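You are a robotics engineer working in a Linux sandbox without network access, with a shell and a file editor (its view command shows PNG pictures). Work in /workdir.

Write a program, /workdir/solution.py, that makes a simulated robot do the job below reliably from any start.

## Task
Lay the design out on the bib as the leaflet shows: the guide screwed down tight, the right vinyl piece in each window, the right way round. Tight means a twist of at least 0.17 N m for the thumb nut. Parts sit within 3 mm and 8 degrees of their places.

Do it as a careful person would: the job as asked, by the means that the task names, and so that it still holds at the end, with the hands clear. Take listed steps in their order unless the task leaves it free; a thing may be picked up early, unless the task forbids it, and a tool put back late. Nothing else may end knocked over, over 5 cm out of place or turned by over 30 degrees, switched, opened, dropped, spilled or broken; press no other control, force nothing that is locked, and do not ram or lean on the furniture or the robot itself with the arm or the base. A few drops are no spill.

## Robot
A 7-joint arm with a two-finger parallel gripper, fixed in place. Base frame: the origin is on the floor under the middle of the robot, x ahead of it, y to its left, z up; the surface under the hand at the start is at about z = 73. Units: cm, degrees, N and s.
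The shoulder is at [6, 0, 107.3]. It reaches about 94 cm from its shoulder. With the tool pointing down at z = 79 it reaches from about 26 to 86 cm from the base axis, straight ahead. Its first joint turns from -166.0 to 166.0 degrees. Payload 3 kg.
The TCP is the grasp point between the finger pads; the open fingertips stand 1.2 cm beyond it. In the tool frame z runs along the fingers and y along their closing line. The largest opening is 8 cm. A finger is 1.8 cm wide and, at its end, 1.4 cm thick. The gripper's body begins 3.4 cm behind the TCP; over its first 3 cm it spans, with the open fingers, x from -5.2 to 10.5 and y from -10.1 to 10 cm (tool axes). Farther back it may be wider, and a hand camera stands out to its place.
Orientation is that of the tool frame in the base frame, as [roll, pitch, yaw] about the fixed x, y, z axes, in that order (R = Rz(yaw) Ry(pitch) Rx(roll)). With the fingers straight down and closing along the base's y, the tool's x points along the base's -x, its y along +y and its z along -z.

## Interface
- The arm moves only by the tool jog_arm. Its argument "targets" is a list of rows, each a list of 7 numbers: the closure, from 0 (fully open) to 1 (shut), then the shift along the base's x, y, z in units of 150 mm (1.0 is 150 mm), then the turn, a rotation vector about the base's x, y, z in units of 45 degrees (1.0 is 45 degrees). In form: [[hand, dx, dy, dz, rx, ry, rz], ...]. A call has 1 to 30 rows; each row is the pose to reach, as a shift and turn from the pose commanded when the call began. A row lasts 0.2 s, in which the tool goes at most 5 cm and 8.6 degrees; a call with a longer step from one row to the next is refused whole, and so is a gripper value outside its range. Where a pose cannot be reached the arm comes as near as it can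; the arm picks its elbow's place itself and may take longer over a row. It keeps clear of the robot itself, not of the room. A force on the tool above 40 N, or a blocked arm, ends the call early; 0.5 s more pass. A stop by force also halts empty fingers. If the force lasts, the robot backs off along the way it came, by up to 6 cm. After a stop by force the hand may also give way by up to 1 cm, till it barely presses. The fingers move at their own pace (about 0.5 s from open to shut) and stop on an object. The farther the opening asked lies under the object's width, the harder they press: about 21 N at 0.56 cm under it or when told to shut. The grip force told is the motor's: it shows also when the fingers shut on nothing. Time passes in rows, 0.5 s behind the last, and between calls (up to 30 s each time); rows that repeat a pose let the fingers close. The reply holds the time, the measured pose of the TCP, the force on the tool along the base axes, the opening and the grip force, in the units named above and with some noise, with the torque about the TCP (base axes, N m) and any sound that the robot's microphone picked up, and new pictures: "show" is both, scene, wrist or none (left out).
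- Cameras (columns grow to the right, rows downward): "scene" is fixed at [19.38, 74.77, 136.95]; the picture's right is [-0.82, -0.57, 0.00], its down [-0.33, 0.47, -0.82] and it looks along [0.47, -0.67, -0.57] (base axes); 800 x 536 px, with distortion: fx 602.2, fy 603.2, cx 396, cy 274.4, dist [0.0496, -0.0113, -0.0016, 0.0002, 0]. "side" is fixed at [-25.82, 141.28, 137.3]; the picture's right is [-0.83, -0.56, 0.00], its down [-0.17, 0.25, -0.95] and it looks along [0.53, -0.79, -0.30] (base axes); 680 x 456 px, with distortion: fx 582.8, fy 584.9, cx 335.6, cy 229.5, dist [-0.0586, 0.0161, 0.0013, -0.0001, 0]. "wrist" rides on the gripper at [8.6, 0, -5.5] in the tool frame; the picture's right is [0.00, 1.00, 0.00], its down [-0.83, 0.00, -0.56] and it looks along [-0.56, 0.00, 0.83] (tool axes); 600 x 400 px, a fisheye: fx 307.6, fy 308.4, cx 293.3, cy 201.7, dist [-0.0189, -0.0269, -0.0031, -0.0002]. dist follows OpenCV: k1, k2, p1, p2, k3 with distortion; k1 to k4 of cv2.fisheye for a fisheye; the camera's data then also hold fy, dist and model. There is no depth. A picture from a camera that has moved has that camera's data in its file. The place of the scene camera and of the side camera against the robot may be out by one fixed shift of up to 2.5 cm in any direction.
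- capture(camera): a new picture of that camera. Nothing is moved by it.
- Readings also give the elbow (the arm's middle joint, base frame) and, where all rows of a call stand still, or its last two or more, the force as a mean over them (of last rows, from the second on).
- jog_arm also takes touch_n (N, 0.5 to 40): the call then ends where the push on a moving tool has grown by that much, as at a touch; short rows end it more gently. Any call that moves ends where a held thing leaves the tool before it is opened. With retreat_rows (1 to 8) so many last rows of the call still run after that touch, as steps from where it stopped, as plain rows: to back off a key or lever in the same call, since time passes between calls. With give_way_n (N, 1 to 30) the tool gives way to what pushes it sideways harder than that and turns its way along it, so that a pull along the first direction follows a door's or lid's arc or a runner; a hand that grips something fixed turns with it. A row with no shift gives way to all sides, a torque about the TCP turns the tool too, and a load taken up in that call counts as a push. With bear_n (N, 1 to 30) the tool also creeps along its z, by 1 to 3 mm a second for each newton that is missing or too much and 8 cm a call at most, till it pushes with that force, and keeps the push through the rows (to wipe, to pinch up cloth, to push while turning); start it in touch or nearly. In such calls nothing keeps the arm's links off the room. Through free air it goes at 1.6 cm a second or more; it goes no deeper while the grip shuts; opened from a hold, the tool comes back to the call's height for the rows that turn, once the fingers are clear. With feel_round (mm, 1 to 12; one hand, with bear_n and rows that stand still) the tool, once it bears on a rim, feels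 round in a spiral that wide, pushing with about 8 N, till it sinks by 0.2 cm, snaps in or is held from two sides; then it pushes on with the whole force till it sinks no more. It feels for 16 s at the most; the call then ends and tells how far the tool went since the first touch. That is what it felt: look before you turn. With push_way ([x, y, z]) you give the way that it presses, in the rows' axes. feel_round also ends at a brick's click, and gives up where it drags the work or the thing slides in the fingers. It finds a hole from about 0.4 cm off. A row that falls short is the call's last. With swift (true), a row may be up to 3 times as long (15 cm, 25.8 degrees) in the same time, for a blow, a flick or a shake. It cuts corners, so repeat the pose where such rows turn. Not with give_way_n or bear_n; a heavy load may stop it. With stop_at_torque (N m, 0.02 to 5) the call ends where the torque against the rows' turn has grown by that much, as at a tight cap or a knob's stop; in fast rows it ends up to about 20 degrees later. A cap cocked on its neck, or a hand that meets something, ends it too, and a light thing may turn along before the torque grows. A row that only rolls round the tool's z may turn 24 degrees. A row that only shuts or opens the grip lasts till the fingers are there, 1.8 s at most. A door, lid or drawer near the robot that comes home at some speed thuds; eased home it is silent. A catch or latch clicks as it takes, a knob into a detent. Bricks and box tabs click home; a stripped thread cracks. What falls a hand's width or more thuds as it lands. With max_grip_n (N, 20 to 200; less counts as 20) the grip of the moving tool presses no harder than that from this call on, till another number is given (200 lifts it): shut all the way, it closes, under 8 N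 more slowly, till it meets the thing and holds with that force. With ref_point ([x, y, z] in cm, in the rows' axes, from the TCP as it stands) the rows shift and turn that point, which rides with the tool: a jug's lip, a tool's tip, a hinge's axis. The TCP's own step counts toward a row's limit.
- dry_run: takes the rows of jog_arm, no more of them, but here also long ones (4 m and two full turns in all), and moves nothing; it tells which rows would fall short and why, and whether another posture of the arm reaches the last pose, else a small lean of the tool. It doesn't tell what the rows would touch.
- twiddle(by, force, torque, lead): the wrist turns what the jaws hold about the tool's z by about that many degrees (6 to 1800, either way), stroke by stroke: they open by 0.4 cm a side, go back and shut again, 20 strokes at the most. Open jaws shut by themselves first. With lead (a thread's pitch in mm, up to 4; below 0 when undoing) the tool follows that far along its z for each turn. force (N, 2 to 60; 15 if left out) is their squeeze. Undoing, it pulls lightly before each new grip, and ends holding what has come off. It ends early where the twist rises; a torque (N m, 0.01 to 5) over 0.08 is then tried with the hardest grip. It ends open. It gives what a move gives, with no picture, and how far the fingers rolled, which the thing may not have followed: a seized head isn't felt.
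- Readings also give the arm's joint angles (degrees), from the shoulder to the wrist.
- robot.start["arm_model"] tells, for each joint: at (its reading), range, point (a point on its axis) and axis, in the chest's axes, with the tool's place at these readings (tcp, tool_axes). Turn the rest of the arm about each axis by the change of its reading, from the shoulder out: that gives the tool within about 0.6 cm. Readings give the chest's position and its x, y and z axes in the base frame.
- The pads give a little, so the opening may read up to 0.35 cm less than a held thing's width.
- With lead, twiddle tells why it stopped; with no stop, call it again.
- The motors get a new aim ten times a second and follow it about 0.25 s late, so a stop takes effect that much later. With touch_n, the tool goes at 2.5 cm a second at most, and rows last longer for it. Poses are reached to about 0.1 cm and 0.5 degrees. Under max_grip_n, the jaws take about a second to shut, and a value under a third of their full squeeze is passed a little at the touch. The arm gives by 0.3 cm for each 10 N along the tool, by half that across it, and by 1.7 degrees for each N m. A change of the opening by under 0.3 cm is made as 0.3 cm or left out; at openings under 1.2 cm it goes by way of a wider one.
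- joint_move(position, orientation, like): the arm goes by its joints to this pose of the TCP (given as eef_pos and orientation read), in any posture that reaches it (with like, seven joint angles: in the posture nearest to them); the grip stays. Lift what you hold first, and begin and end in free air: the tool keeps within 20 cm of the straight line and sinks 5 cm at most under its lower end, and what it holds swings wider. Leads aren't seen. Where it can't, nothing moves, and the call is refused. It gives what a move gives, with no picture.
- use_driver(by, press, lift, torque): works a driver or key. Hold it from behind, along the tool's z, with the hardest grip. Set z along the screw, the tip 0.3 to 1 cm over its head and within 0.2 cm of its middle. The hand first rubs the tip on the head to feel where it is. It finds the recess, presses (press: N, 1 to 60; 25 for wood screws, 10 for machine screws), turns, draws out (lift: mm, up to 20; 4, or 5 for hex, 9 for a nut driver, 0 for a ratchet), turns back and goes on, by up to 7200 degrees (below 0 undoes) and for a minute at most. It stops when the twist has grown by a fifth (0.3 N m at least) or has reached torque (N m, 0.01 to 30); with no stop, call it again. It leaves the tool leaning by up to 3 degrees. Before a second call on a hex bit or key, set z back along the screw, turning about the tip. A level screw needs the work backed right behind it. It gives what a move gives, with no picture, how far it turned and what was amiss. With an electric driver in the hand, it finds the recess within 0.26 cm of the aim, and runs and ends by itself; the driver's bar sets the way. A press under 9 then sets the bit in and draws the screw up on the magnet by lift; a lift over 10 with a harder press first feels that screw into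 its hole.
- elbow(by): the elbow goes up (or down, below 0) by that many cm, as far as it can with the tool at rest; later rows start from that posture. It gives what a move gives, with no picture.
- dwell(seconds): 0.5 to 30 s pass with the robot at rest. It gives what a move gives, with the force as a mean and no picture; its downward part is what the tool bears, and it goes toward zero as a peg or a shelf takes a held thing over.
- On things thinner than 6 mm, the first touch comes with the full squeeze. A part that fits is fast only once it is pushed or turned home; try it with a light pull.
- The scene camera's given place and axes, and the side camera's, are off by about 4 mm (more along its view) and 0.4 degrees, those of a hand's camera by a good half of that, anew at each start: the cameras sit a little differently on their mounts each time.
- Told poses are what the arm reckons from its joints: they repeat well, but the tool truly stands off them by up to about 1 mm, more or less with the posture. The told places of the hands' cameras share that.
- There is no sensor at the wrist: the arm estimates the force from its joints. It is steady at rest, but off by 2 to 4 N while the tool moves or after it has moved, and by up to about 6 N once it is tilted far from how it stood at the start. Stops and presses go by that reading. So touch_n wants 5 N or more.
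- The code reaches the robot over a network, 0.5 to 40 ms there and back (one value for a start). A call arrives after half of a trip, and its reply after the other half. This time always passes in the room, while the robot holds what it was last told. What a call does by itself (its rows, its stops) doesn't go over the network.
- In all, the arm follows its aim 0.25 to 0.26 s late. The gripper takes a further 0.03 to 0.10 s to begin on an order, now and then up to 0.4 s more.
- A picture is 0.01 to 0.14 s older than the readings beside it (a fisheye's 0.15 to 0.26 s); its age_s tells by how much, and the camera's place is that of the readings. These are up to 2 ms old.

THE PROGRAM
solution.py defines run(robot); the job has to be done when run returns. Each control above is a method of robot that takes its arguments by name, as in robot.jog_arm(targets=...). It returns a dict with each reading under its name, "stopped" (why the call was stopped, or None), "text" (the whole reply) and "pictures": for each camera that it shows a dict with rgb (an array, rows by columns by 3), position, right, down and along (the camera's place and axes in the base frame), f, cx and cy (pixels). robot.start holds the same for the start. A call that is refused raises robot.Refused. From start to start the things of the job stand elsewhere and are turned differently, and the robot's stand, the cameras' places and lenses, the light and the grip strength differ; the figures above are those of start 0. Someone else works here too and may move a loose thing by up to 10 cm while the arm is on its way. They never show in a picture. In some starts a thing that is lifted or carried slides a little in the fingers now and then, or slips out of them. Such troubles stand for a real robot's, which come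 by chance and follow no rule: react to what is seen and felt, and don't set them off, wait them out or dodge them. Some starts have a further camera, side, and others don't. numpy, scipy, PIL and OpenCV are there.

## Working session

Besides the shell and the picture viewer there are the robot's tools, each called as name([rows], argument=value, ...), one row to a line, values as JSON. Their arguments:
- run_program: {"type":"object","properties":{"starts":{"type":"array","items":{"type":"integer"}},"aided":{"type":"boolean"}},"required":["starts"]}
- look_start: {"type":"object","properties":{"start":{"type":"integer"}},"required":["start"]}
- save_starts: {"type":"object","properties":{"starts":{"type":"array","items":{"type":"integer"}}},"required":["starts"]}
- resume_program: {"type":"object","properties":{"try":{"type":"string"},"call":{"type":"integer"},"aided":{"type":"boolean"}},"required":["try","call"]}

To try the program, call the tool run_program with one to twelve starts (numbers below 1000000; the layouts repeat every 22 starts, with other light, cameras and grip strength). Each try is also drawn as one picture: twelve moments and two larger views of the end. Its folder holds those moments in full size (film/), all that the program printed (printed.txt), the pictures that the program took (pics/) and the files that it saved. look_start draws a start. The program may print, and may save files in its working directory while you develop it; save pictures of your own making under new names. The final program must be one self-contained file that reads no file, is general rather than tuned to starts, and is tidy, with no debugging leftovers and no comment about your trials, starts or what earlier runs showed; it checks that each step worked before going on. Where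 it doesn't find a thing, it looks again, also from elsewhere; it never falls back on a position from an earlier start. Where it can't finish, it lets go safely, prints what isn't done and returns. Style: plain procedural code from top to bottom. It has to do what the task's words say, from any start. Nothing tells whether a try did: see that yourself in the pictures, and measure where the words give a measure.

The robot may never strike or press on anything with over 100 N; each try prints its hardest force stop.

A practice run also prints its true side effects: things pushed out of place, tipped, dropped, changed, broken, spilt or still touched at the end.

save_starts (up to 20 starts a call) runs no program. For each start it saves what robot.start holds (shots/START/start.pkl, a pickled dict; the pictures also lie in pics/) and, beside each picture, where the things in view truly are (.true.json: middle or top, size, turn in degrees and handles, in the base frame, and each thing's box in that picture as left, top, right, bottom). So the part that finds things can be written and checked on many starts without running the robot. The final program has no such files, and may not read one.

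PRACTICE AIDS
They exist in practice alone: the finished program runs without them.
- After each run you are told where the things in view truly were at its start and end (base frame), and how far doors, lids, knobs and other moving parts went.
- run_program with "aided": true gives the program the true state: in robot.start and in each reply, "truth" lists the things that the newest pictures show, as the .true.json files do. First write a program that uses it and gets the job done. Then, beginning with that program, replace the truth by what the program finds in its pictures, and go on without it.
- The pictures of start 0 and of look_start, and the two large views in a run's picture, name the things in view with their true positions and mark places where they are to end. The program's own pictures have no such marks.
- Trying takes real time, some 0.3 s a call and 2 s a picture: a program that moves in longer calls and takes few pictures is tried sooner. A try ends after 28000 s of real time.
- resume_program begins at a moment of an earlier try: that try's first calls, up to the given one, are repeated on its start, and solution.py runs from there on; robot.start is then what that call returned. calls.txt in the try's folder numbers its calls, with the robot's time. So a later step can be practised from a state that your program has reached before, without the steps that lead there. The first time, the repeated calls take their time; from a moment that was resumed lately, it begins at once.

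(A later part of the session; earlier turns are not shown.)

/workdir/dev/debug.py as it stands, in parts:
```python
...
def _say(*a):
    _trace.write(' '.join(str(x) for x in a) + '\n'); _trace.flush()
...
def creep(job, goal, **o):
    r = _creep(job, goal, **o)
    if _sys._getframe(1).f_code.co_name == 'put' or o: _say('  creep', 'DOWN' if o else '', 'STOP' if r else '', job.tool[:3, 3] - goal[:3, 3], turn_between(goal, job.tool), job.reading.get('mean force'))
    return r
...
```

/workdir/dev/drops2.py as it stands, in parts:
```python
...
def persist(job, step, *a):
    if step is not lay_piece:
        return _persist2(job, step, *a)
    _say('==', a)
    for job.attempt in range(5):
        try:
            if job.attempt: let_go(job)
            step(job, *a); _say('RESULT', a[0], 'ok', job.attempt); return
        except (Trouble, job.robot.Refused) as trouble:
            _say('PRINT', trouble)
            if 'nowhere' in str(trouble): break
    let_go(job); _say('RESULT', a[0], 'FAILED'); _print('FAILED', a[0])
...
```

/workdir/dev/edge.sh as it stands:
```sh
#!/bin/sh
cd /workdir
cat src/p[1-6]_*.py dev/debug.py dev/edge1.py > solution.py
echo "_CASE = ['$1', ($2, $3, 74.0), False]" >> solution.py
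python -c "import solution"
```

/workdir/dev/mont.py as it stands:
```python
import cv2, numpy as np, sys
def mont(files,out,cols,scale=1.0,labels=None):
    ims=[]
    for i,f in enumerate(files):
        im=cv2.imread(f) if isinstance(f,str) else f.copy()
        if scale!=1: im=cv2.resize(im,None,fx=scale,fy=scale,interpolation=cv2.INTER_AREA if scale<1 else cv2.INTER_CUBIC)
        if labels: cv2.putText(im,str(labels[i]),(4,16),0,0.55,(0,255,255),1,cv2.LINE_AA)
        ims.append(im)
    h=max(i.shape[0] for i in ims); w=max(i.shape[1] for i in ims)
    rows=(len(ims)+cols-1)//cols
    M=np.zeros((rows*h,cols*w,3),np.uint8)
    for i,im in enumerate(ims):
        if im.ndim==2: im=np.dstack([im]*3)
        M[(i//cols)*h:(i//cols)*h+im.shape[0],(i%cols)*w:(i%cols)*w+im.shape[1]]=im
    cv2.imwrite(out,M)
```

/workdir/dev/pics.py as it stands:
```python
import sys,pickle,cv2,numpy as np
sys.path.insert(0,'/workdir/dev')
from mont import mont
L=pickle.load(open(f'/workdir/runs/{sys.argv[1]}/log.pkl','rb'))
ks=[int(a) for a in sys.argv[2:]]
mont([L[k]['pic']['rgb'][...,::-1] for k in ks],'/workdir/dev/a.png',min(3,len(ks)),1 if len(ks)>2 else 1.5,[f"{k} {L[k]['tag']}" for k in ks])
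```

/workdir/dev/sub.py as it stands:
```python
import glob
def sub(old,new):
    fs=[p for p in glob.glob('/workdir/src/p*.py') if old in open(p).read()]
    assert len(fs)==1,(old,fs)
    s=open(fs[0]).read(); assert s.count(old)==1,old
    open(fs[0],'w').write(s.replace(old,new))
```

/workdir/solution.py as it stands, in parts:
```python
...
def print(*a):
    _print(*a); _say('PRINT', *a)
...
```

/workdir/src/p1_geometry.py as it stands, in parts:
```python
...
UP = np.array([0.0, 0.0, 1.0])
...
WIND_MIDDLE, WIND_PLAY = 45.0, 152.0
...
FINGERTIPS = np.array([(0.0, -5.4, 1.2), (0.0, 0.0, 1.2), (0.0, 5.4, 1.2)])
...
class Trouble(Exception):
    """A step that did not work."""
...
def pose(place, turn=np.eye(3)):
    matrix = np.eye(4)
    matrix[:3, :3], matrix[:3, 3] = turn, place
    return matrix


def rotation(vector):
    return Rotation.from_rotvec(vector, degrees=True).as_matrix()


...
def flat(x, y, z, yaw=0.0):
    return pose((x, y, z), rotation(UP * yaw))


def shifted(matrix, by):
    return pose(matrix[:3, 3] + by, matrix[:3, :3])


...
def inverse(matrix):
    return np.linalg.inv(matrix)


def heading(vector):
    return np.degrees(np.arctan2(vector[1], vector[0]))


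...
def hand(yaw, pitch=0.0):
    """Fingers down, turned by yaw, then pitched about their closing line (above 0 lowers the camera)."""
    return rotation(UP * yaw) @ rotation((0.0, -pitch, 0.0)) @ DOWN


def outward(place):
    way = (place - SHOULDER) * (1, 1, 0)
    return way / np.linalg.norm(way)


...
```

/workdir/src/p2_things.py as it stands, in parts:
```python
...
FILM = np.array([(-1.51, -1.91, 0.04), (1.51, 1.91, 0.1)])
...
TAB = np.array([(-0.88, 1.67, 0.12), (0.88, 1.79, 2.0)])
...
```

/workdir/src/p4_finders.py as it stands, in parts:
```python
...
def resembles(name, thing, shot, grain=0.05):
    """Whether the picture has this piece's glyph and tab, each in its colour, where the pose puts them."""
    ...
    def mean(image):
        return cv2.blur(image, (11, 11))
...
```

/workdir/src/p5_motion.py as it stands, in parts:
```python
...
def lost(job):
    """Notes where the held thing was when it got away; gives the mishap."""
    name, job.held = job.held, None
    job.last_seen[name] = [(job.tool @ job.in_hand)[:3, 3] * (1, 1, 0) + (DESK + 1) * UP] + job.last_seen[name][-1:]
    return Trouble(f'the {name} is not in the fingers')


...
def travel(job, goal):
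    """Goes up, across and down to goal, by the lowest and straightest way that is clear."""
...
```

```bash
cd /workdir && cp final_070.py solution.py && python - <<'E'
import re
t=open('runs/072_start6601/trace.txt').read().split('\n')
best=None
for l in t:
    if l.startswith('     fit piece'):
        q=float(re.search(r'q (\S+)',l).group(1))
        if best is None or q>best[0]: best=(q,l)
        continue
    if best: print(best[1][:150]); best=None
    if not l.startswith('     fit') and ('lay_piece' in l or not l.startswith('#')): print(l[:150])
E
python dev/pics.py 072_start6601 21 22 23 24
```

```text
  POSTURE joint_move [10.5, 17.9, 34.1, 118.6, 4.2, 53.4, 61.0]
  POSTURE joint_move [-5.0, 21.5, -37.2, 114.0, 3.2, 60.5, -43.0]
  POSTURE joint_move [-4.3, 21.9, 37.3, 113.0, -6.0, 62.1, 35.9]
  POSTURE joint_move [-3.6, 17.6, -26.9, 116.5, 3.6, 56.6, -32.3]
  POSTURE joint_move [-33.6, 18.6, 38.4, 119.0, 2.5, 52.5, -115.9]
#20 call 78 lay_piece>lay_flat>bare_place>look_at [  31.75   15.8    99.93  179.9     0.1  -148.1 ] w 8.0 q3 -5.9
#21 call 81 lay_piece>lay_flat>find_on_edge>find_on_edge>look_at [  77.38  -13.91   84.67 -179.9     8.1    63.1 ] w 8.0 q3 -19.4
#22 call 83 lay_piece>lay_flat>find_on_edge>find_on_edge>look_at [  75.97  -14.54   84.69 -179.9     8.    153.2 ] w 8.0 q3 -0.4
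#23 call 85 lay_piece>lay_flat>find_on_edge>find_on_edge>look_at [  76.62  -15.94   84.73  179.8     8.   -116.8 ] w 8.0 q3 22.5
#24 call 87 lay_piece>lay_flat>find_on_edge>find_on_edge>look_at [  77.97  -15.33   84.74 -179.8     8.1   -27.  ] w 8.0 q3 32.9
     fit piece <genexpr> 4 q 0.84 [ 76.21 -14.64  75.45 -92.99  -0.18  83.25] d [0.05 0.36 0.26] [ 0.17 -0.04 23.25]
  RESEMBLES flower False
  RESEMBLES flower False
  RESEMBLES flower False
  RESEMBLES flower False
  EDGE time 1.8476582509999995
PRINT Mishap the flower is nowhere to be seen
  POSTURE joint_move [-56.4, 21.5, 46.2, 117.2, -15.6, 56.6, -154.4]
#25 call 94 lay_piece>lay_flat>bare_place>look_at [  31.79   15.71   99.91  179.7    -0.2  -148.4 ] w 8.0 q3 21.4
#26 call 97 lay_piece>lay_flat>find_on_edge>find_on_edge>look_at [ 77.14 -14.    84.69 179.7    7.9   78.1 ] w 8.0 q3 8.8
#27 call 99 lay_piece>lay_flat>find_on_edge>find_on_edge>look_at [ 75.97 -14.93  84.72 179.9    8.1  168.  ] w 8.0 q3 29.1
  POSTURE joint_move [-53.6, 12.6, 41.2, 129.8, -14.6, 33.3, 10.1]
#28 call 105 lay_piece>lay_flat>find_on_edge>find_on_edge>look_at [  76.96  -16.09   84.7   179.8     7.7  -102.1 ] w 8.0 q3 8.0
#29 call 107 lay_piece>lay_flat>find_on_edge>find_on_edge>look_at [ 78.06 -15.14  84.73 179.8    7.7  -12.1 ] w 8.0 q3 19.6
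     fit piece <genexpr> 4 q 0.69 [ 76.21 -14.65  75.43 -93.05  -0.2   83.24] d [-0.07  0.35  0.25] [ 0.17 -0.11 23.24]
  RESEMBLES flower False
  RESEMBLES flower False
  RESEMBLES flower False
  RESEMBLES flower False
  EDGE time 1.7756219139999994
PRINT Mishap the flower is nowhere to be seen
#30 call 111 lay_piece>lay_flat>bare_place>look_at [  31.72   15.75   99.92  179.8    -0.1  -148.2 ] w 8.0 q3 33.1
  POSTURE joint_move [-15.0, 17.5, 47.6, 123.5, -17.7, 46.0, 11.9]
#31 call 117 lay_piece>lay_flat>find_on_edge>find_on_edge>look_at [  76.82  -13.87   84.72 -179.9     7.9    93.2 ] w 8.0 q3 -28.5
  POSTURE joint_move [28.8, 14.4, -38.9, 125.6, 2.0, 41.6, 76.3]
#32 call 123 lay_piece>lay_flat>find_on_edge>find_on_edge>look_at [  75.92  -15.16   84.7   179.7     7.8  -176.5 ] w 8.0 q3 -3.5
#33 call 125 lay_piece>lay_flat>find_on_edge>find_on_edge>look_at [ 77.2  -16.05  84.7  179.9    8.1  -86.7 ] w 8.0 q3 16.0
#34 call 127 lay_piece>lay_flat>find_on_edge>find_on_edge>look_at [ 78.08 -14.78  84.69 179.8    8.     3.1 ] w 8.0 q3 25.7
     fit piece <genexpr> 4 q 0.80 [ 76.22 -14.63  75.43 -92.98   0.1   82.95] d [0.06 0.25 0.25] [-0.09  0.05 22.95]
  RESEMBLES flower False
  RESEMBLES flower False
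  RESEMBLES flower False
  RESEMBLES flower False
  EDGE time 1.8252496119999986
PRINT Mishap the flower is nowhere to be seen
PRINT Done.
END clock 1485.0 mount [  8.32   0.13  -5.39 -34.2    0.32  90.01]
```

View /workdir/dev/a.png

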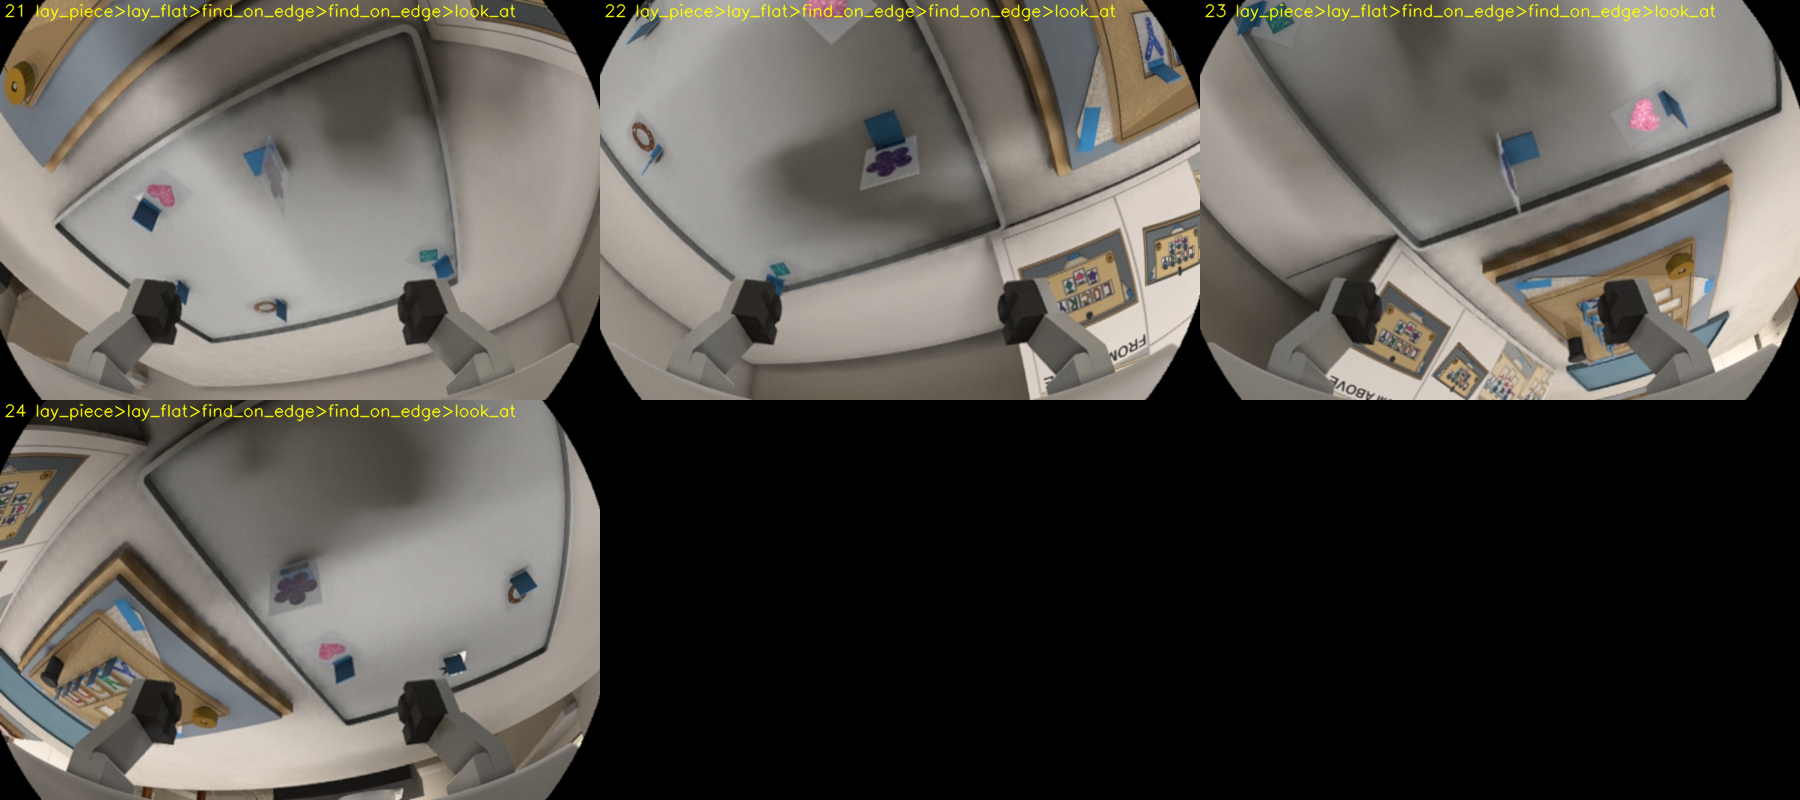

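```bash
cd /workdir && python - <<'E'
import sys; sys.path.insert(0,'dev')
from sub import sub
sub('''                if share > 0.45 and any(resembles(name, piece, shot) for shot in shots):
''','''                if share > 0.55:
''')
E
cat > dev/edgesum.py <<'E'
import re,sys
t=open(f'/workdir/runs/{sys.argv[1]}/trace.txt').read().split('\n')
rows=[]; on=False
for l in t:
    on = on or 'lay_flat' in l
    if not on: continue
    if l.startswith('     fit piece <genexpr>'):
        rows.append((float(re.search(r'q (\S+)',l).group(1)),l)); continue
    for k in range(0,len(rows),36): print(max(rows[k:k+36])[1][:150])
    rows=[]
    if not l.startswith(('     fit','  POSTURE')): print(l[:170])
E
dev/edge.sh flower 77 -15
```

```text
(no output)
```

resume_program(try="070_start6601", call=488)

```text
start 6601: the program ran to its end; ended at 1503 s after 142 calls; force stops 0; side effects: none; picture: runs/073_start6601/film.png
truly, at the start (base frame, cm): pressing jig middle [70.9, 9.8, 75.0], turned -87.0 degrees; vinyl letter middle [42.1, -11.8, 74.0], turned -77.0 degrees; vinyl letter middle [49.7, -10.4, 74.0], turned -177.0 degrees; vinyl heart motif middle [67.4, -13.6, 74.5], turned 103.0 degrees; vinyl letter middle [75.7, -13.4, 74.5], turned 13.0 degrees; vinyl letter middle [75.2, -33.1, 74.5], turned -45.0 degrees; vinyl diamond motif middle [83.2, -29.7, 74.5], turned -148.0 degrees; vinyl letter middle [72.0, -21.5, 74.5], turned 155.0 degrees; vinyl flower motif middle [78.2, -19.9, 74.5], turned 47.0 degrees; placement guide middle [69.7, 46.4, 75.0], turned 178.0 degrees; thumb nut middle [61.0, 32.8, 74.2], turned 138.0 degrees; thumb nut middle [74.2, 33.9, 74.2], turned 88.0 degrees
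truly, at the end (base frame, cm): pressing jig middle [70.8, 9.8, 75.0], turned -87.0 degrees; vinyl letter middle [74.2, 6.3, 76.4], turned -87.0 degrees; vinyl letter middle [73.9, 13.5, 76.4], turned -87.0 degrees; vinyl heart motif middle [67.4, -13.6, 74.5], turned 103.0 degrees; vinyl letter middle [74.5, 2.8, 76.4], turned -87.0 degrees; vinyl letter middle [73.7, 17.1, 76.4], turned -87.0 degrees; vinyl diamond motif middle [83.2, -29.7, 74.5], turned -148.0 degrees; vinyl letter middle [74.1, 9.9, 76.4], turned -87.0 degrees; vinyl flower motif middle [68.9, 13.2, 76.4], turned -87.0 degrees; placement guide middle [72.3, 9.8, 76.9], turned -87.0 degrees; thumb nut middle [66.9, -0.7, 76.5], turned 76.0 degrees; thumb nut middle [65.8, 19.7, 76.5], turned 76.0 degrees; guide tray middle [69.6, 43.3, 73.6], turned -92.0 degrees
Done.
```

```bash
cd /workdir && python dev/edgesum.py 073_start6601
```

```text
#20 call 78 lay_piece>lay_flat>bare_place>look_at [  31.66   15.79   99.92  179.9    -0.3  -148.3 ] w 8.0 q3 -5.1
#21 call 81 lay_piece>lay_flat>find_on_edge>find_on_edge>look_at [ 77.34 -13.98  84.72 179.7    7.9   62.9 ] w 8.0 q3 -19.2
#22 call 83 lay_piece>lay_flat>find_on_edge>find_on_edge>look_at [ 75.92 -14.63  84.69 179.9    8.   153.1 ] w 8.0 q3 0.0
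#23 call 85 lay_piece>lay_flat>find_on_edge>find_on_edge>look_at [  76.61  -16.03   84.68  179.7     7.8  -117.  ] w 8.0 q3 22.5
#24 call 87 lay_piece>lay_flat>find_on_edge>find_on_edge>look_at [ 78.05 -15.36  84.71 179.7    7.9  -26.9 ] w 8.0 q3 34.6
     fit piece <genexpr> 4 q 0.81 [ 76.2  -14.64  75.45 -93.12   0.14  83.11] d [-0.09 -0.    0.27] [-0.15 -0.11 -6.89]
  EDGE time 2.050078846
  EDGE [ 76.2  -14.64  75.45 -93.12   0.14  83.11]
  creep DOWN  [-0.   -0.   -0.04] [-0.19  0.12 -0.02] [-0.11, 0.26, 1.89]
  creep DOWN  [ 0.02  0.02 -0.02] [0.31 0.19 0.13] [-1.19, 0.29, 2.43]
#25 call 104 lay_piece>pick_up>find>find>look_at [  39.88   33.07   83.78 -179.7    -5.2   -77.2 ] w 8.0 q3 25.2
  RESEMBLES flower True
  PLAN flower (0, 0, 0)
#26 call 108 lay_piece>pick_up [  40.21   31.95   81.05 -179.7    -0.1   -92.  ] w 0.99 q3 22.0
#27 call 111 lay_piece>pick_up [  40.22   31.94   77.61 -179.7    -0.1   -92.  ] w 0.99 q3 17.2
  creep DOWN  [ 0.01  0.08 -0.02] [-0.3   0.11  0.02] [-0.38, 2.38, 2.72]
#28 call 116 lay_piece>pick_up>check_hold [ 40.17  32.01  76.58 179.7    0.1  -91.5 ] w 0.04 q3 17.0
#29 call 120 lay_piece>put>check_hold [ 70.55  13.27  79.78 179.8    0.3   93.1 ] w 0.04 q3 -14.1
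  creep   [-0.02 -0.1   0.05] [-0.34 -0.32  0.11] [0.24, 1.55, 2.54]
#30 call 122 lay_piece>put>check_hold [ 70.56  13.23  78.34 179.8    0.3   93.1 ] w 0.04 q3 -13.7
  creep   [-0.    0.07  0.01] [-0.11  0.37  0.1 ] [-0.54, 1.22, 2.61]
  creep DOWN  [ 0.05 -0.01 -0.03] [ 0.12 -0.12  0.1 ] [0.38, 0.94, 3.37]
#31 call 127 lay_piece [ 70.67  13.25  79.95 180.    -0.2   93.1 ] w 0.68 q3 -13.9
#32 call 132 lay_piece>inspect>look_at [  66.8    14.33   83.44 -179.9    -4.1   -23.3 ] w 7.98 q3 28.8
#33 call 138 lay_piece>inspect>look_at [  70.21   15.16   83.34 -179.5    -4.   -122.8 ] w 7.98 q3 0.1
  LIES flower True
PRINT Done.
END clock 1503.2 mount [  8.31   0.13  -5.39 -34.18   0.32  89.97]
```

```bash
cd /workdir && sed -n '231p;448p' runs/068_start4410/calls.txt; sed -n 534p runs/068_start4412/calls.txt; sed -n 221p runs/068_start4414/calls.txt; dev/edge.sh Y 71.6 4.1
```

```text
231 426.8 s capture
448 820.5 s capture
534 985.9 s capture
221 404.1 s capture
```

resume_program(try="068_start4410", call=448)

```text
start 4410: the program ran to its end; ended at 1171 s after 156 calls; force stops 0; side effects: none; picture: runs/074_start4410/film.png
truly, at the start (base frame, cm): pressing jig middle [68.1, 11.1, 75.0], turned -88.0 degrees; vinyl letter middle [50.1, -12.5, 74.0], turned 86.0 degrees; vinyl letter middle [40.4, -14.1, 74.0], turned -106.0 degrees; vinyl heart motif middle [72.8, -19.4, 74.5], turned 59.0 degrees; vinyl letter middle [66.4, -23.0, 74.5], turned -94.0 degrees; vinyl letter middle [78.4, -13.9, 74.5], turned 106.0 degrees; vinyl diamond motif middle [71.8, -28.4, 74.5], turned 179.0 degrees; vinyl letter middle [79.1, -29.8, 74.5], turned -82.0 degrees; vinyl flower motif middle [80.0, -19.3, 74.5], turned 169.0 degrees;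 placement guide middle [71.5, 46.7, 75.0], turned -8.0 degrees; thumb nut middle [59.1, 33.8, 74.2], turned 156.0 degrees; thumb nut middle [73.8, 34.9, 74.2], turned 88.0 degrees; vinyl star motif middle [59.2, -23.0, 74.5], turned -98.0 degrees; transfer tray middle [70.0, -23.0, 73.6], turned -90.0 degrees
truly, at the end (base frame, cm): pressing jig middle [68.1, 11.1, 75.0], turned -88.0 degrees; vinyl letter middle [71.5, 7.7, 76.4], turned -88.0 degrees; vinyl letter middle [71.3, 14.9, 76.4], turned -88.0 degrees; vinyl heart motif middle [72.8, -19.4, 74.5], turned 59.0 degrees; vinyl letter middle [71.5, 4.0, 76.4], turned -88.0 degrees; vinyl letter middle [71.2, 18.5, 76.4], turned -88.0 degrees; vinyl diamond motif middle [71.8, -28.4, 74.5], turned 179.0 degrees; vinyl letter middle [73.1, -19.2, 75.4], turned -121.0 degrees; vinyl flower motif middle [80.0, -19.3, 74.5], turned 169.0 degrees; placement guide middle [69.6, 11.2, 76.9], turned -88.0 degrees; thumb nut middle [59.1, 33.8, 74.2], turned 156.0 degrees; thumb nut middle [73.8, 34.9, 74.2], turned 88.0 degrees; vinyl star motif middle [59.2, -23.0, 74.5], turned -98.0 degrees; transfer tray middle [70.0, -23.0, 73.6], turned -90.0 degrees; vinyl ring motif middle [66.4, -30.2, 74.5], turned -85.0 degrees
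Mishap the Y is nowhere to be seen
Done.
```

```bash
cd /workdir && python dev/edgesum.py 074_start4410 | head -60; dev/edge.sh U 52.3 -15.5
```

```text
#20 call 72 lay_piece>lay_flat>bare_place>look_at [  31.95   16.77   99.86 -180.      0.1  -146.3 ] w 8.0 q3 -6.9
#21 call 75 lay_piece>lay_flat>find_on_edge>find_on_edge>look_at [  71.54    5.16   84.68 -180.      8.     78.9 ] w 8.0 q3 -13.1
#22 call 77 lay_piece>lay_flat>find_on_edge>find_on_edge>look_at [  70.52    4.07   84.67 -180.      8.    169.  ] w 8.0 q3 6.2
#23 call 79 lay_piece>lay_flat>find_on_edge>find_on_edge>look_at [  71.63    3.05   84.63 -179.9     8.2  -101.  ] w 8.0 q3 31.7
#24 call 85 lay_piece>lay_flat>find_on_edge>find_on_edge>look_at [ 72.7    4.12  84.67 179.8    8.3  -11.1 ] w 8.0 q3 15.0
     fit piece <genexpr> 4 q 0.35 [  74.57   -0.85   76.89 -154.75   67.71  118.87] d [ 0.14  0.28 -0.01] [2.9  9.46 5.01]
     fit piece <genexpr> 4 q 0.45 [ 71.69   8.85  76.95 156.94  57.47  64.97] d [-0.22  0.01  0.05] [ 12.79 -12.71  -3.82]
     fit piece <genexpr> 4 q 0.37 [  79.79   -1.84   74.08 -161.86   66.7    16.92] d [-0.14  0.13 -0.63] [ 7.08 -5.24 -0.14]
     fit piece <genexpr> 4 q 0.43 [  71.05    6.77   77.19 -174.98  -63.19   86.27] d [ 0.22 -0.28  0.29] [-9.74  2.19  0.94]
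     fit piece <genexpr> 4 q 0.37 [ 74.58  -1.78  74.13 169.64  68.3   50.47] d [ 0.02  0.41 -0.58] [ 1.89 -5.49  0.26]
     fit piece <genexpr> 4 q 0.40 [ 72.07   4.67  76.86 176.11 -74.77 106.49] d [-0.08  0.02 -0.04] [ 1.91 -0.81 12.75]
     fit piece <genexpr> 4 q 0.40 [ 73.83   5.08  77.11 -89.49  -3.66  92.58] d [ 0.18  0.02 -0.26] [3.58 3.59 2.69]
     fit piece <genexpr> 4 q 0.38 [ 73.18   7.91  76.99 148.35  71.62 -32.77] d [0.32 0.16 0.09] [-9.5   1.4  -2.54]
  EDGE time 18.0201098
PRINT Mishap the Y is nowhere to be seen
#25 call 89 lay_piece>lay_flat>bare_place>look_at [  31.93   16.85   99.93 -180.     -0.1  -146.3 ] w 8.0 q3 31.4
#26 call 95 lay_piece>lay_flat>find_on_edge>find_on_edge>look_at [  71.27    5.16   84.68 -179.9     8.1    93.5 ] w 8.0 q3 -27.1
#27 call 101 lay_piece>lay_flat>find_on_edge>find_on_edge>look_at [  70.6     3.78   84.72  179.8     8.1  -176.4 ] w 8.0 q3 -6.1
#28 call 103 lay_piece>lay_flat>find_on_edge>find_on_edge>look_at [ 71.95   3.11  84.7  179.8    8.   -86.7 ] w 8.0 q3 16.7
#29 call 105 lay_piece>lay_flat>find_on_edge>find_on_edge>look_at [ 72.69   4.49  84.75 179.7    8.1    3.3 ] w 8.0 q3 28.7
     fit piece <genexpr> 4 q 0.37 [ 74.22  -3.16  77.15 179.58 -58.7   92.83] d [ 0.15 -0.01  0.25] [-14.29  -0.53   2.43]
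     fit piece <genexpr> 4 q 0.50 [  76.95   -4.32   75.15 -159.24  -55.6    66.89] d [-0.12  0.03  0.44] [-14.98  12.25  -4.11]
     fit piece <genexpr> 4 q 0.83 [ 71.45   4.59  76.86 179.3  -79.31 110.27] d [ 0.48  0.07 -0.04] [  5.79   2.53 -10.4 ]
  EDGE time 6.8069775179999965
  EDGE [ 71.45   4.59  76.86 179.3  -79.31 110.27]
  creep DOWN  [ 0.06  0.03 -0.02] [ 0.09  0.03 -0.15] [0.92, 0.32, 0.56]
  creep DOWN  [ 0.01 -0.02  0.05] [ 0.1   0.1  -0.19] [1.24, 1.06, 1.0]
#30 call 122 lay_piece>pick_up>find>find>look_at [  41.23   32.54   83.68 -179.8    -5.    164.3 ] w 8.0 q3 8.5
  RESEMBLES Y True
  PLAN Y (180, 0, 0)
#31 call 127 lay_piece>pick_up [  40.89   34.87   81.07 -179.9     0.      4.4 ] w 0.82 q3 34.8
#32 call 130 lay_piece>pick_up [  40.94   34.93   77.54 -179.8     0.      4.4 ] w 0.82 q3 29.3
  creep DOWN  [ 0.06 -0.03  0.05] [0.1  0.01 0.2 ] [1.85, 1.53, 0.74]
#33 call 135 lay_piece>pick_up>check_hold [  41.04   34.86   76.57 -179.9     0.      4.4 ] w 0.04 q3 26.9
#34 call 139 lay_piece>put>check_hold [ 73.3    4.06  79.77 179.9    0.2  -88.1 ] w 0.04 q3 11.0
  creep   [0.01 0.01 0.01] [0.22 0.22 0.14] [1.28, -0.13, -0.79]
#35 call 141 lay_piece>put>check_hold [ 73.35   4.07  78.3  179.9    0.2  -88.1 ] w 0.04 q3 10.7
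  creep   [ 0.04 -0.03 -0.03] [-0.01 -0.23 -0.29] [1.49, 1.56, -0.67]
  creep DOWN  [-0.04 -0.01 -0.03] [-0.22  0.17 -0.29] [0.98, 0.81, 0.06]
#36 call 146 lay_piece [ 73.18   4.09  80.06 179.8   -0.5  -88.2 ] w 0.71 q3 10.7
#37 call 150 lay_piece>inspect>look_at [  73.02    5.91   83.34 -180.     -4.   -121.8 ] w 7.98 q3 4.0
#38 call 152 lay_piece>inspect>look_at [ 73.13   2.35  83.33 180.    -4.   138.5 ] w 7.98 q3 -12.4
  LIES Y True
PRINT Done.
END clock 1171.0 mount [  8.34   0.25  -5.42 -34.1    0.2   90.02]
```

resume_program(try="068_start4414", call=221)

```text
start 4414: the program ran to its end; ended at 674 s after 135 calls; force stops 0; side effects: none; picture: runs/075_start4414/film.png
truly, at the start (base frame, cm): pressing jig middle [58.7, 0.3, 75.0], turned -12.0 degrees; vinyl letter middle [49.6, -20.7, 74.0], turned 33.0 degrees; vinyl letter middle [49.2, -32.2, 74.0], turned 7.0 degrees; vinyl heart motif middle [69.1, -18.3, 74.5], turned -19.0 degrees; vinyl letter middle [66.4, -28.0, 74.5], turned -94.0 degrees; vinyl letter middle [78.5, -22.0, 74.5], turned -55.0 degrees; vinyl diamond motif middle [73.6, -28.0, 74.5], turned -87.0 degrees; vinyl letter middle [75.9, -37.8, 74.5], turned 69.0 degrees; vinyl flower motif middle [82.7, -35.8, 74.5], turned 83.0 degrees; placement guide middle [69.3, 42.6, 75.0], turned 177.0 degrees; thumb nut middle [56.0, 22.1, 73.7], turned 152.0 degrees; thumb nut middle [73.8, 30.1, 74.2], turned 87.0 degrees; vinyl star motif middle [59.2, -28.0, 74.5], turned -98.0 degrees; transfer tray middle [70.0, -28.0, 73.6], turned -90.0 degrees; vinyl ring motif middle [66.4, -35.2, 74.5], turned -85.0 degrees
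truly, at the end (base frame, cm): pressing jig middle [58.7, 0.3, 75.0], turned -12.0 degrees; vinyl letter middle [49.6, -20.7, 74.0], turned 33.0 degrees; vinyl letter middle [55.9, 4.2, 76.4], turned -11.0 degrees; vinyl heart motif middle [69.1, -18.3, 74.5], turned -19.0 degrees; vinyl letter middle [66.4, -28.0, 74.5], turned -94.0 degrees; vinyl letter middle [52.4, 4.9, 76.4], turned -12.0 degrees; vinyl diamond motif middle [73.6, -28.0, 74.5], turned -87.0 degrees; vinyl letter middle [75.9, -37.8, 74.5], turned 69.0 degrees; vinyl flower motif middle [82.7, -35.8, 74.5], turned 83.0 degrees; placement guide middle [59.0, 1.7, 76.9], turned -12.0 degrees; thumb nut middle [56.0, 22.1, 73.7], turned 152.0 degrees; thumb nut middle [73.8, 30.1, 74.2], turned 87.0 degrees; vinyl star motif middle [59.2, -28.0, 74.5], turned -98.0 degrees
Done.
```

```bash
cd /workdir && python dev/edgesum.py 075_start4414 | head -60; cp final_070.py solution.py
```

```text
#20 call 71 lay_piece>lay_flat>bare_place>look_at [  31.18    8.15   99.56 -180.     -0.1  -162.5 ] w 7.97 q3 3.0
#21 call 74 lay_piece>lay_flat>find_on_edge>find_on_edge>look_at [ 52.72 -14.93  84.47 179.8    8.1   56.5 ] w 7.97 q3 -3.4
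#22 call 76 lay_piece>lay_flat>find_on_edge>find_on_edge>look_at [ 51.73 -15.09  84.42 179.8    8.2  146.5 ] w 7.97 q3 10.6
#23 call 78 lay_piece>lay_flat>find_on_edge>find_on_edge>look_at [  51.89  -15.99   84.41 -180.      8.2  -123.6 ] w 7.97 q3 41.0
#24 call 84 lay_piece>lay_flat>find_on_edge>find_on_edge>look_at [ 52.79 -15.94  84.41 179.6    8.1  -33.7 ] w 7.97 q3 7.5
     fit piece <genexpr> 4 q 0.39 [  50.52  -20.19   74.6  -175.21  -70.69 -153.47] d [-0.16  0.38 -0.11] [-0.22 -2.74  1.08]
     fit piece <genexpr> 4 q 0.77 [ 53.78 -12.16  74.93 -93.25   0.31 -26.27] d [ 0.28 -0.38 -0.25] [-0.07  0.39  3.73]
  EDGE time 4.099784153999999
  EDGE [ 53.78 -12.16  74.93 -93.21   0.33 -26.28]
  creep DOWN  [-0.05  0.02  0.03] [ 0.22  0.   -0.14] [0.21, 0.47, -1.02]
  creep DOWN  [ 0.02 -0.03 -0.02] [ 0.2  -0.03  0.12] [0.01, 0.26, -0.09]
#25 call 100 lay_piece>pick_up>find>find>look_at [  39.71   27.89   83.25 -179.9    -5.1   -82.6 ] w 7.96 q3 15.9
  RESEMBLES U True
  PLAN U (0, 0, 0)
#26 call 104 lay_piece>pick_up [  40.17   26.34   81.05 -179.9    -0.1   -97.1 ] w 0.86 q3 14.3
#27 call 107 lay_piece>pick_up [  40.21   26.39   77.48 -179.9    -0.2   -97.1 ] w 0.86 q3 8.1
  creep DOWN  [ 0.05  0.03 -0.02] [ 0.12  0.19 -0.19] [-0.43, 1.86, 0.8]
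#28 call 112 lay_piece>pick_up>check_hold [ 40.36  26.34  76.43 179.7    0.1  -96.6 ] w 0.05 q3 8.2
#29 call 118 lay_piece>put>check_hold [ 56.33   5.87  79.75 179.8    0.2  168.3 ] w 0.05 q3 -6.8
  creep   [ 0.   -0.05 -0.03] [-0.15 -0.31  0.24] [-0.77, 0.1, 1.57]
#30 call 120 lay_piece>put>check_hold [ 56.33   5.88  78.27 179.8    0.2  168.3 ] w 0.05 q3 -6.2
  creep   [-0.01  0.02  0.03] [-0.17  0.26  0.13] [-0.05, -1.07, 2.25]
  creep DOWN  [ 0.03 -0.03 -0.01] [ 0.16 -0.12  0.13] [-0.62, 0.86, 0.74]
#31 call 125 lay_piece [ 56.29   5.75  79.97 179.6   -0.2  168.3 ] w 0.7 q3 -6.3
#32 call 129 lay_piece>inspect>look_at [ 53.62   5.42  82.91 180.    -4.1  -30.6 ] w 7.99 q3 16.3
#33 call 131 lay_piece>inspect>look_at [  57.49    6.09   82.85 -180.     -4.2  -130.5 ] w 7.99 q3 0.8
  LIES U True
PRINT Done.
END clock 674.1 mount [  8.65  -0.05  -5.81 -34.31   0.16  90.13]
```

```bash
cd /workdir && python - <<'E'
import sys; sys.path.insert(0,'dev')
from sub import sub
sub('''                if share > 0.55:
                    return piece''','''                if share > 0.6:
                    return piece''')
E
dev/edge.sh C 72.3 -15.1
```

```text
(no output)
```

resume_program(try="068_start4410", call=231)

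```text
start 4410: the program ran to its end; ended at 701 s after 137 calls; force stops 0; side effects: none; picture: runs/076_start4410/film.png
truly, at the start (base frame, cm): pressing jig middle [68.1, 11.1, 75.0], turned -88.0 degrees; vinyl letter middle [50.1, -12.5, 74.0], turned 86.0 degrees; vinyl letter middle [40.4, -14.1, 74.0], turned -106.0 degrees; vinyl heart motif middle [72.8, -19.4, 74.5], turned 59.0 degrees; vinyl letter middle [66.4, -23.0, 74.5], turned -94.0 degrees; vinyl letter middle [78.4, -13.9, 74.5], turned 106.0 degrees; vinyl diamond motif middle [71.8, -28.4, 74.5], turned 179.0 degrees; vinyl letter middle [79.1, -29.8, 74.5], turned -82.0 degrees; vinyl flower motif middle [80.0, -19.3, 74.5], turned 169.0 degrees; placement guide middle [71.5, 46.7, 75.0], turned -8.0 degrees; thumb nut middle [59.1, 33.8, 74.2], turned 156.0 degrees; thumb nut middle [73.8, 34.9, 74.2], turned 88.0 degrees; vinyl star motif middle [59.2, -23.0, 74.5], turned -98.0 degrees; transfer tray middle [70.0, -23.0, 73.6], turned -90.0 degrees
truly, at the end (base frame, cm): pressing jig middle [68.1, 11.1, 75.0], turned -88.0 degrees; vinyl letter middle [50.1, -12.5, 74.0], turned 86.0 degrees; vinyl letter middle [71.3, 14.9, 76.4], turned -88.0 degrees; vinyl heart motif middle [72.8, -19.4, 74.5], turned 59.0 degrees; vinyl letter middle [66.4, -23.0, 74.5], turned -94.0 degrees; vinyl letter middle [71.2, 18.5, 76.4], turned -88.0 degrees; vinyl diamond motif middle [71.8, -28.4, 74.5], turned 179.0 degrees; vinyl letter middle [71.4, 11.3, 76.4], turned -88.0 degrees; vinyl flower motif middle [80.0, -19.3, 74.5], turned 169.0 degrees; placement guide middle [69.6, 11.2, 76.9], turned -88.0 degrees; thumb nut middle [59.1, 33.8, 74.2],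 turned 156.0 degrees; thumb nut middle [73.8, 34.9, 74.2], turned 88.0 degrees; guide tray middle [69.1, 44.2, 73.6], turned -92.0 degrees; vinyl star motif middle [59.2, -23.0, 74.5], turned -98.0 degrees
Done.
```

```bash
cd /workdir && python dev/edgesum.py 076_start4410 | grep -v "^#" | head -40; dev/edge.sh diamond 71.4 -13.3
```

```text
     fit piece <genexpr> 4 q 0.70 [  72.19  -18.61   75.54  -93.22   -0.09 -121.03] d [ 0.37 -0.16  0.35] [ 0.03  0.24 -1.03]
  EDGE time 2.1924211870000008
  EDGE [  72.19  -18.61   75.54  -93.22   -0.09 -121.03]
  creep DOWN  [-0.04 -0.03  0.02] [-0.36 -0.02 -0.27] [1.57, -1.6, 0.56]
  creep DOWN  [0.05 0.02 0.01] [0.22 0.28 0.13] [1.8, -1.15, 0.09]
  RESEMBLES C True
  PLAN C (180, 0, 0)
  creep DOWN  [0.01 0.07 0.03] [ 0.08 -0.21  0.04] [0.66, -1.23, 1.49]
  creep   [ 0.01 -0.07 -0.06] [-0.1   0.15  0.15] [1.88, 0.18, 0.12]
  creep   [-0.02  0.01  0.04] [ 0.09  0.09 -0.01] [1.23, 0.44, 0.68]
  creep DOWN  [0.01 0.02 0.  ] [-0.3  -0.22 -0.  ] [1.11, -0.81, 1.38]
  LIES C True
PRINT Done.
END clock 701.1 mount [  8.34   0.24  -5.44 -34.12   0.18  89.98]
```

resume_program(try="068_start4412", call=534)

```text
start 4412: the program ran to its end; ended at 1246 s after 132 calls; force stops 1, the hardest at 40 N; side effects: none; picture: runs/077_start4412/film.png
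truly, at the start (base frame, cm): pressing jig middle [61.8, 0.2, 75.0], turned -172.0 degrees; vinyl letter middle [49.3, -33.3, 74.0], turned -114.0 degrees; vinyl letter middle [57.4, -26.4, 74.5], turned -73.0 degrees; vinyl heart motif middle [67.6, -26.8, 74.5], turned -94.0 degrees; vinyl letter middle [64.9, -35.2, 74.5], turned 4.0 degrees; vinyl letter middle [79.0, -31.7, 74.5], turned 46.0 degrees; vinyl diamond motif middle [80.4, -25.4, 74.5], turned 79.0 degrees; vinyl letter middle [72.7, -41.9, 74.5], turned 52.0 degrees; vinyl flower motif middle [80.6, -39.5, 74.5], turned -111.0 degrees; placement guide middle [70.0, 35.1, 75.0], turned -180.0 degrees; thumb nut middle [68.0, 23.5, 74.2], turned 117.0 degrees; thumb nut middle [81.4, 22.3, 74.2], turned 28.0 degrees; guide tray middle [70.0, 32.0, 73.6], turned -90.0 degrees
truly, at the end (base frame, cm): pressing jig middle [61.8, 0.2, 75.0], turned -172.0 degrees; vinyl letter middle [58.7, -3.5, 76.4], turned -173.0 degrees; vinyl letter middle [65.8, -2.5, 76.4], turned -173.0 degrees; vinyl heart motif middle [61.4, 3.2, 76.4], turned -172.0 degrees; vinyl letter middle [55.0, -3.9, 76.4], turned -173.0 degrees; vinyl letter middle [69.3, -2.1, 76.4], turned -173.0 degrees; vinyl diamond motif middle [58.1, 1.5, 76.4], turned -173.0 degrees; vinyl letter middle [62.3, -2.9, 76.4], turned -173.0 degrees; vinyl flower motif middle [65.1, 2.4, 76.4], turned -172.0 degrees; placement guide middle [62.0, -1.2, 76.9], turned -173.0 degrees; thumb nut middle [68.0, 23.5, 74.2], turned 117.0 degrees; thumb nut middle [81.4, 22.3, 74.2], turned 28.0 degrees; guide tray middle [70.0, 32.0, 73.6], turned -90.0 degrees; vinyl star motif middle [59.2, -33.0, 74.5], turned -98.0 degrees
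Done.
```

```bash
cd /workdir && python dev/edgesum.py 077_start4412 | grep -v "^#" | head -40; cp final_070.py solution.py
```

```text
     fit piece <genexpr> 4 q 0.84 [ 71.6  -16.01  74.92 -92.72   0.08 117.58] d [ 0.43 -0.55 -0.26] [ -0.25   0.15 -32.42]
  EDGE time 1.8135288440000012
  EDGE [ 71.6  -16.01  74.92 -92.72   0.08 117.57]
  creep DOWN  [ 0.05 -0.03  0.02] [ 0.13  0.18 -0.28] [1.69, 1.0, 1.79]
  creep DOWN  [ 0.01 -0.01 -0.04] [-0.28  0.14  0.3 ] [0.99, 1.63, 0.51]
  RESEMBLES diamond True
  PLAN diamond (0, 0, 0)
  creep DOWN  [ 0.    0.03 -0.01] [ 0.08 -0.11 -0.1 ] [1.93, -0.18, 0.51]
  creep   [-0.03  0.03 -0.01] [ 0.14 -0.09 -0.03] [0.06, 1.07, 0.88]
  creep   [ 0.03 -0.01  0.02] [ 0.2   0.18 -0.01] [-0.1, 1.37, 1.4]
  creep DOWN  [0.04 0.02 0.03] [-0.29  0.11 -0.01] [0.12, 1.74, 0.31]
  LIES diamond True
PRINT Done.
END clock 1245.7 mount [  8.53  -0.09  -5.52 -34.28   0.    90.07]
```

```bash
cd /workdir && echo "-- resumed part:"; grep -n '!!' runs/077_start4412/trace.txt | cut -c1-200; echo "-- original try:"; grep -n '!!' runs/068_start4412/trace.txt | grep -i "force" | cut -c1-220; md5sum solution.py final_070.py; sed -n '/^def lay_flat/,/^def turn_over/p' src/p6_steps.py; sed -n '/^def find_on_edge/,/^def clutter/p' src/p5_motion.py; awk 'length>120{print FILENAME": "FNR": "$0}' src/*.py
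```

```text
-- resumed part:
-- original try:
58:  !! call 81 seat_guide>pick_up>creep>creep stopped in row 18: the force on the tool changed by as much  [0.03 0.01 0.72] None w 3.35 [62.4 68.9]
622:  !! call 474 lay_piece>put>put>creep>creep stopped in row 3: the force on the tool passed its limit at  [-0.03  0.01  0.49] None w 0.05 [48.1 38.8]
631:  !! call 479 lay_piece>put>put>creep>creep stopped in row 4: the force on the tool changed by as much a [0.1  0.02 0.45] None w 0.05 [48.  38.8]
640:  !! call 484 lay_piece>put>put>creep>creep stopped in row 4: the force on the tool changed by as much a [0.03 0.01 0.43] None w 0.05 [48.1 38.8]
649:  !! call 489 lay_piece>put>put>creep>creep stopped in row 5: the force on the tool changed by as much a [0.08 0.02 0.45] None w 0.05 [48.1 38.8]
658:  !! call 494 lay_piece>put>put>creep>creep stopped in row 4: the force on the tool changed by as much a [0.04 0.03 0.46] None w 0.05 [48.1 38.9]
b7652954aa3496f100718a8a9de23ecc  solution.py
b7652954aa3496f100718a8a9de23ecc  final_070.py
def lay_flat(job, name):
    """Takes a fallen piece that stands on edge by its film, sets it down on bare desk and tips it over flat."""
    place, piece = bare_place(job), find_on_edge(job, name)
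    tips = piece[:3, 3] + 0.6 * UP - 0.9 * piece[2, 2] * piece[:3, 2]
    grasps = [pose(tips, hand(heading(piece[:3, 2]) + turn, pitch)) @ pose(-1.2 * UP)
              for turn, pitch in product((90, 270), range(-30, 31, 10))]
    grasp = min(grasps, key=lambda grasp: strain(job, grasp) + slope(grasp) / 5)
    if strain(job, grasp) == np.inf:
        raise Trouble(f'the {name} is out of reach')
    jaws(job, 1.8)
    travel(job, shifted(grasp, UP * 3.5))
    if creep(job, grasp, touch_n=7):
        raise Trouble(f'the fingers met something beside the {name}')
    jaws(job, 0)
    job.held, job.source, job.in_hand = name, job.tool, inverse(job.tool) @ piece
    if job.reading['grip_width'] < 0.02:
        raise lost(job)
    turn = heading(outward(place)) + WIND_MIDDLE - heading(-grasp[:3, 0])
    target = pose(place, rotation(UP * turn) @ piece[:3, :3])
    target = shifted(target, UP * (DESK + 0.2 - carried(target, LOOKS[name].body)[:, 2].min()))
    travel(job, shifted(holding(job, target), UP * 2))
    creep(job, holding(job, target), touch_n=6)
    job.held, job.last_seen[name] = None, [place]
    jaws(job, 1.2)
    creep(job, shifted(job.aim, (-3, -3, 0) * target[:3, 2]))
    creep(job, shifted(job.aim, UP * 2.5))


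def turn_over(job):
def find_on_edge(job, name):
    """Looks from all round at where a piece was last; gives its pose if it stands there with its film upright."""
    for place in job.last_seen.get(name, [])[:1]:
        shots = [look_at(job, place, 18, wind + 15 * job.attempt, 8) for wind in (-120, -30, 60, 150)]
        found, tabs = [match for view, _ in shots for match in candidates(job, 'tab', view, place, 8)], []
        for _, tab in sorted(found, key=lambda match: -match[0]):
            if all(apart(tab, old) > 1 for old in tabs):
                tabs.append(tab)
                piece, share = max((fit(LOOKS[name].outline, tab @ lie, shots, (0.7, 0.7, 0.7, 6, 6, 15),
                                        (12, 8, 5, 3, 2, 2)) for lie in EDGE_LIES), key=lambda trial: trial[1])
                if share > 0.6:
                    return piece
    raise Missing(f'the {name} is nowhere to be seen')


def clutter(shot, points):
src/p2_things.py: 83: EDGE_LIES = [flat(0, 0, height, yaw) @ pose((0, 0, 0), rotation((roll, 0, 0))) @ flat(0, 0, 0, spin) @ pose(-TAB.mean(0))
```

```bash
cd /workdir && python - <<'E'
import sys; sys.path.insert(0,'dev')
from sub import sub
sub('''EDGE_LIES = [flat(0, 0, height, yaw) @ pose((0, 0, 0), rotation((roll, 0, 0))) @ flat(0, 0, 0, spin) @ pose(-TAB.mean(0))
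''','''EDGE_LIES = [pose(UP * height, rotation(UP * yaw) @ rotation((roll, 0, 0)) @ rotation(UP * spin)) @ pose(-TAB.mean(0))
''')
sub('''    """Looks from all round at where a piece was last; gives its pose if it stands there with its film upright."""
    for place in job.last_seen.get(name, [])[:1]:
''','''    """Looks from all round at where a piece was last; gives its pose if it stands there with its film upright."""
    for place in job.last_seen.get(name, []):
''')
sub('''    tips = piece[:3, 3] + 0.6 * UP - 0.9 * piece[2, 2] * piece[:3, 2]
    grasps = [pose(tips, hand(heading(piece[:3, 2]) + turn, pitch)) @ pose(-1.2 * UP)
''','''    grasps = [pose(piece[:3, 3] + 0.6 * UP, hand(heading(piece[:3, 2]) + turn, pitch)) @ pose(-FINGERTIPS[1])
''')
sub('''    jaws(job, 1.8)
    travel(job, shifted(grasp, UP * 3.5))
    if creep(job, grasp, touch_n=7):
        raise Trouble(f'the fingers met something beside the {name}')
    jaws(job, 0)
    job.held, job.source, job.in_hand = name, job.tool, inverse(job.tool) @ piece
    if job.reading['grip_width'] < 0.02:
        raise lost(job)
    turn = heading(outward(place)) + WIND_MIDDLE - heading(-grasp[:3, 0])
    target = pose(place, rotation(UP * turn) @ piece[:3, :3])
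''','''    jaws(job, 2)
    travel(job, shifted(grasp, UP * 3.5))
    if not creep(job, grasp, touch_n=7):
        jaws(job, 0)
    if not 0.015 < job.reading['grip_width'] < 0.2:
        jaws(job, 2)
        raise Trouble(f'the fingers do not get hold of the {name}')
    job.held, job.source, job.in_hand = name, job.tool, inverse(job.tool) @ piece
    turn = rotation(UP * (heading(outward(place)) + WIND_MIDDLE - heading(-grasp[:3, 0])))
    target = pose(place, turn @ piece[:3, :3])
''')
E
cat >> dev/debug.py <<'E'
_jaws2 = jaws
def jaws(job, opening, **o):
    _jaws2(job, opening, **o)
    if _sys._getframe(1).f_code.co_name == 'lay_flat': _say('  FILM', opening, job.reading['grip_width'])
E
sed -i "s/            if 'nowhere' in str(trouble): break/            if 'nowhere' in str(trouble) and job.attempt > 1: break/" dev/drops2.py
awk 'length>120{print FILENAME": "FNR}' src/*.py
python - <<'E'
import pickle,re
# grip widths read while the film was pinched in the resumed tries are not logged; list the tab widths for comparison
import glob,collections
c=collections.Counter()
for f in glob.glob('/workdir/runs/06[6-8]_*/trace.txt'):
    for l in open(f):
        if 'lay_piece' in l and 'check_hold' in l and l.startswith('#'): c[re.search(r' w (\S+)',l).group(1)]+=1
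print(sorted(c.items()))
E
dev/edge.sh Y 71.6 4.1
```

```text
[('0.02', 24), ('0.03', 127), ('0.04', 131), ('0.05', 132), ('0.06', 181), ('0.07', 5)]
```

resume_program(try="068_start4410", call=448)

```text
start 4410: the program ran to its end; ended at 1162 s after 156 calls; force stops 0; side effects: none; picture: runs/078_start4410/film.png
truly, at the start (base frame, cm): pressing jig middle [68.1, 11.1, 75.0], turned -88.0 degrees; vinyl letter middle [50.1, -12.5, 74.0], turned 86.0 degrees; vinyl letter middle [40.4, -14.1, 74.0], turned -106.0 degrees; vinyl heart motif middle [72.8, -19.4, 74.5], turned 59.0 degrees; vinyl letter middle [66.4, -23.0, 74.5], turned -94.0 degrees; vinyl letter middle [78.4, -13.9, 74.5], turned 106.0 degrees; vinyl diamond motif middle [71.8, -28.4, 74.5], turned 179.0 degrees; vinyl letter middle [79.1, -29.8, 74.5], turned -82.0 degrees; vinyl flower motif middle [80.0, -19.3, 74.5], turned 169.0 degrees; placement guide middle [71.5, 46.7, 75.0], turned -8.0 degrees; thumb nut middle [59.1, 33.8, 74.2], turned 156.0 degrees; thumb nut middle [73.8, 34.9, 74.2], turned 88.0 degrees; vinyl star motif middle [59.2, -23.0, 74.5], turned -98.0 degrees; transfer tray middle [70.0, -23.0, 73.6], turned -90.0 degrees
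truly, at the end (base frame, cm): pressing jig middle [68.1, 11.1, 75.0], turned -88.0 degrees; vinyl letter middle [71.5, 7.7, 76.4], turned -88.0 degrees; vinyl letter middle [71.3, 14.9, 76.4], turned -88.0 degrees; vinyl heart motif middle [72.8, -19.4, 74.5], turned 59.0 degrees; vinyl letter middle [71.6, 4.0, 76.4], turned -88.0 degrees; vinyl letter middle [71.2, 18.5, 76.4], turned -88.0 degrees; vinyl diamond motif middle [71.8, -28.4, 74.5], turned 179.0 degrees; vinyl letter middle [73.1, -19.2, 75.4], turned -121.0 degrees; vinyl flower motif middle [80.0, -19.3, 74.5], turned 169.0 degrees; placement guide middle [69.6, 11.2, 76.9], turned -88.0 degrees; thumb nut middle [59.1, 33.8, 74.2], turned 156.0 degrees; thumb nut middle [73.8, 34.9, 74.2], turned 88.0 degrees; vinyl star motif middle [59.2, -23.0, 74.5], turned -98.0 degrees; transfer tray middle [70.0, -23.0, 73.6], turned -90.0 degrees; vinyl ring motif middle [66.4, -30.2, 74.5], turned -85.0 degrees
Mishap the Y is nowhere to be seen
Done.
```

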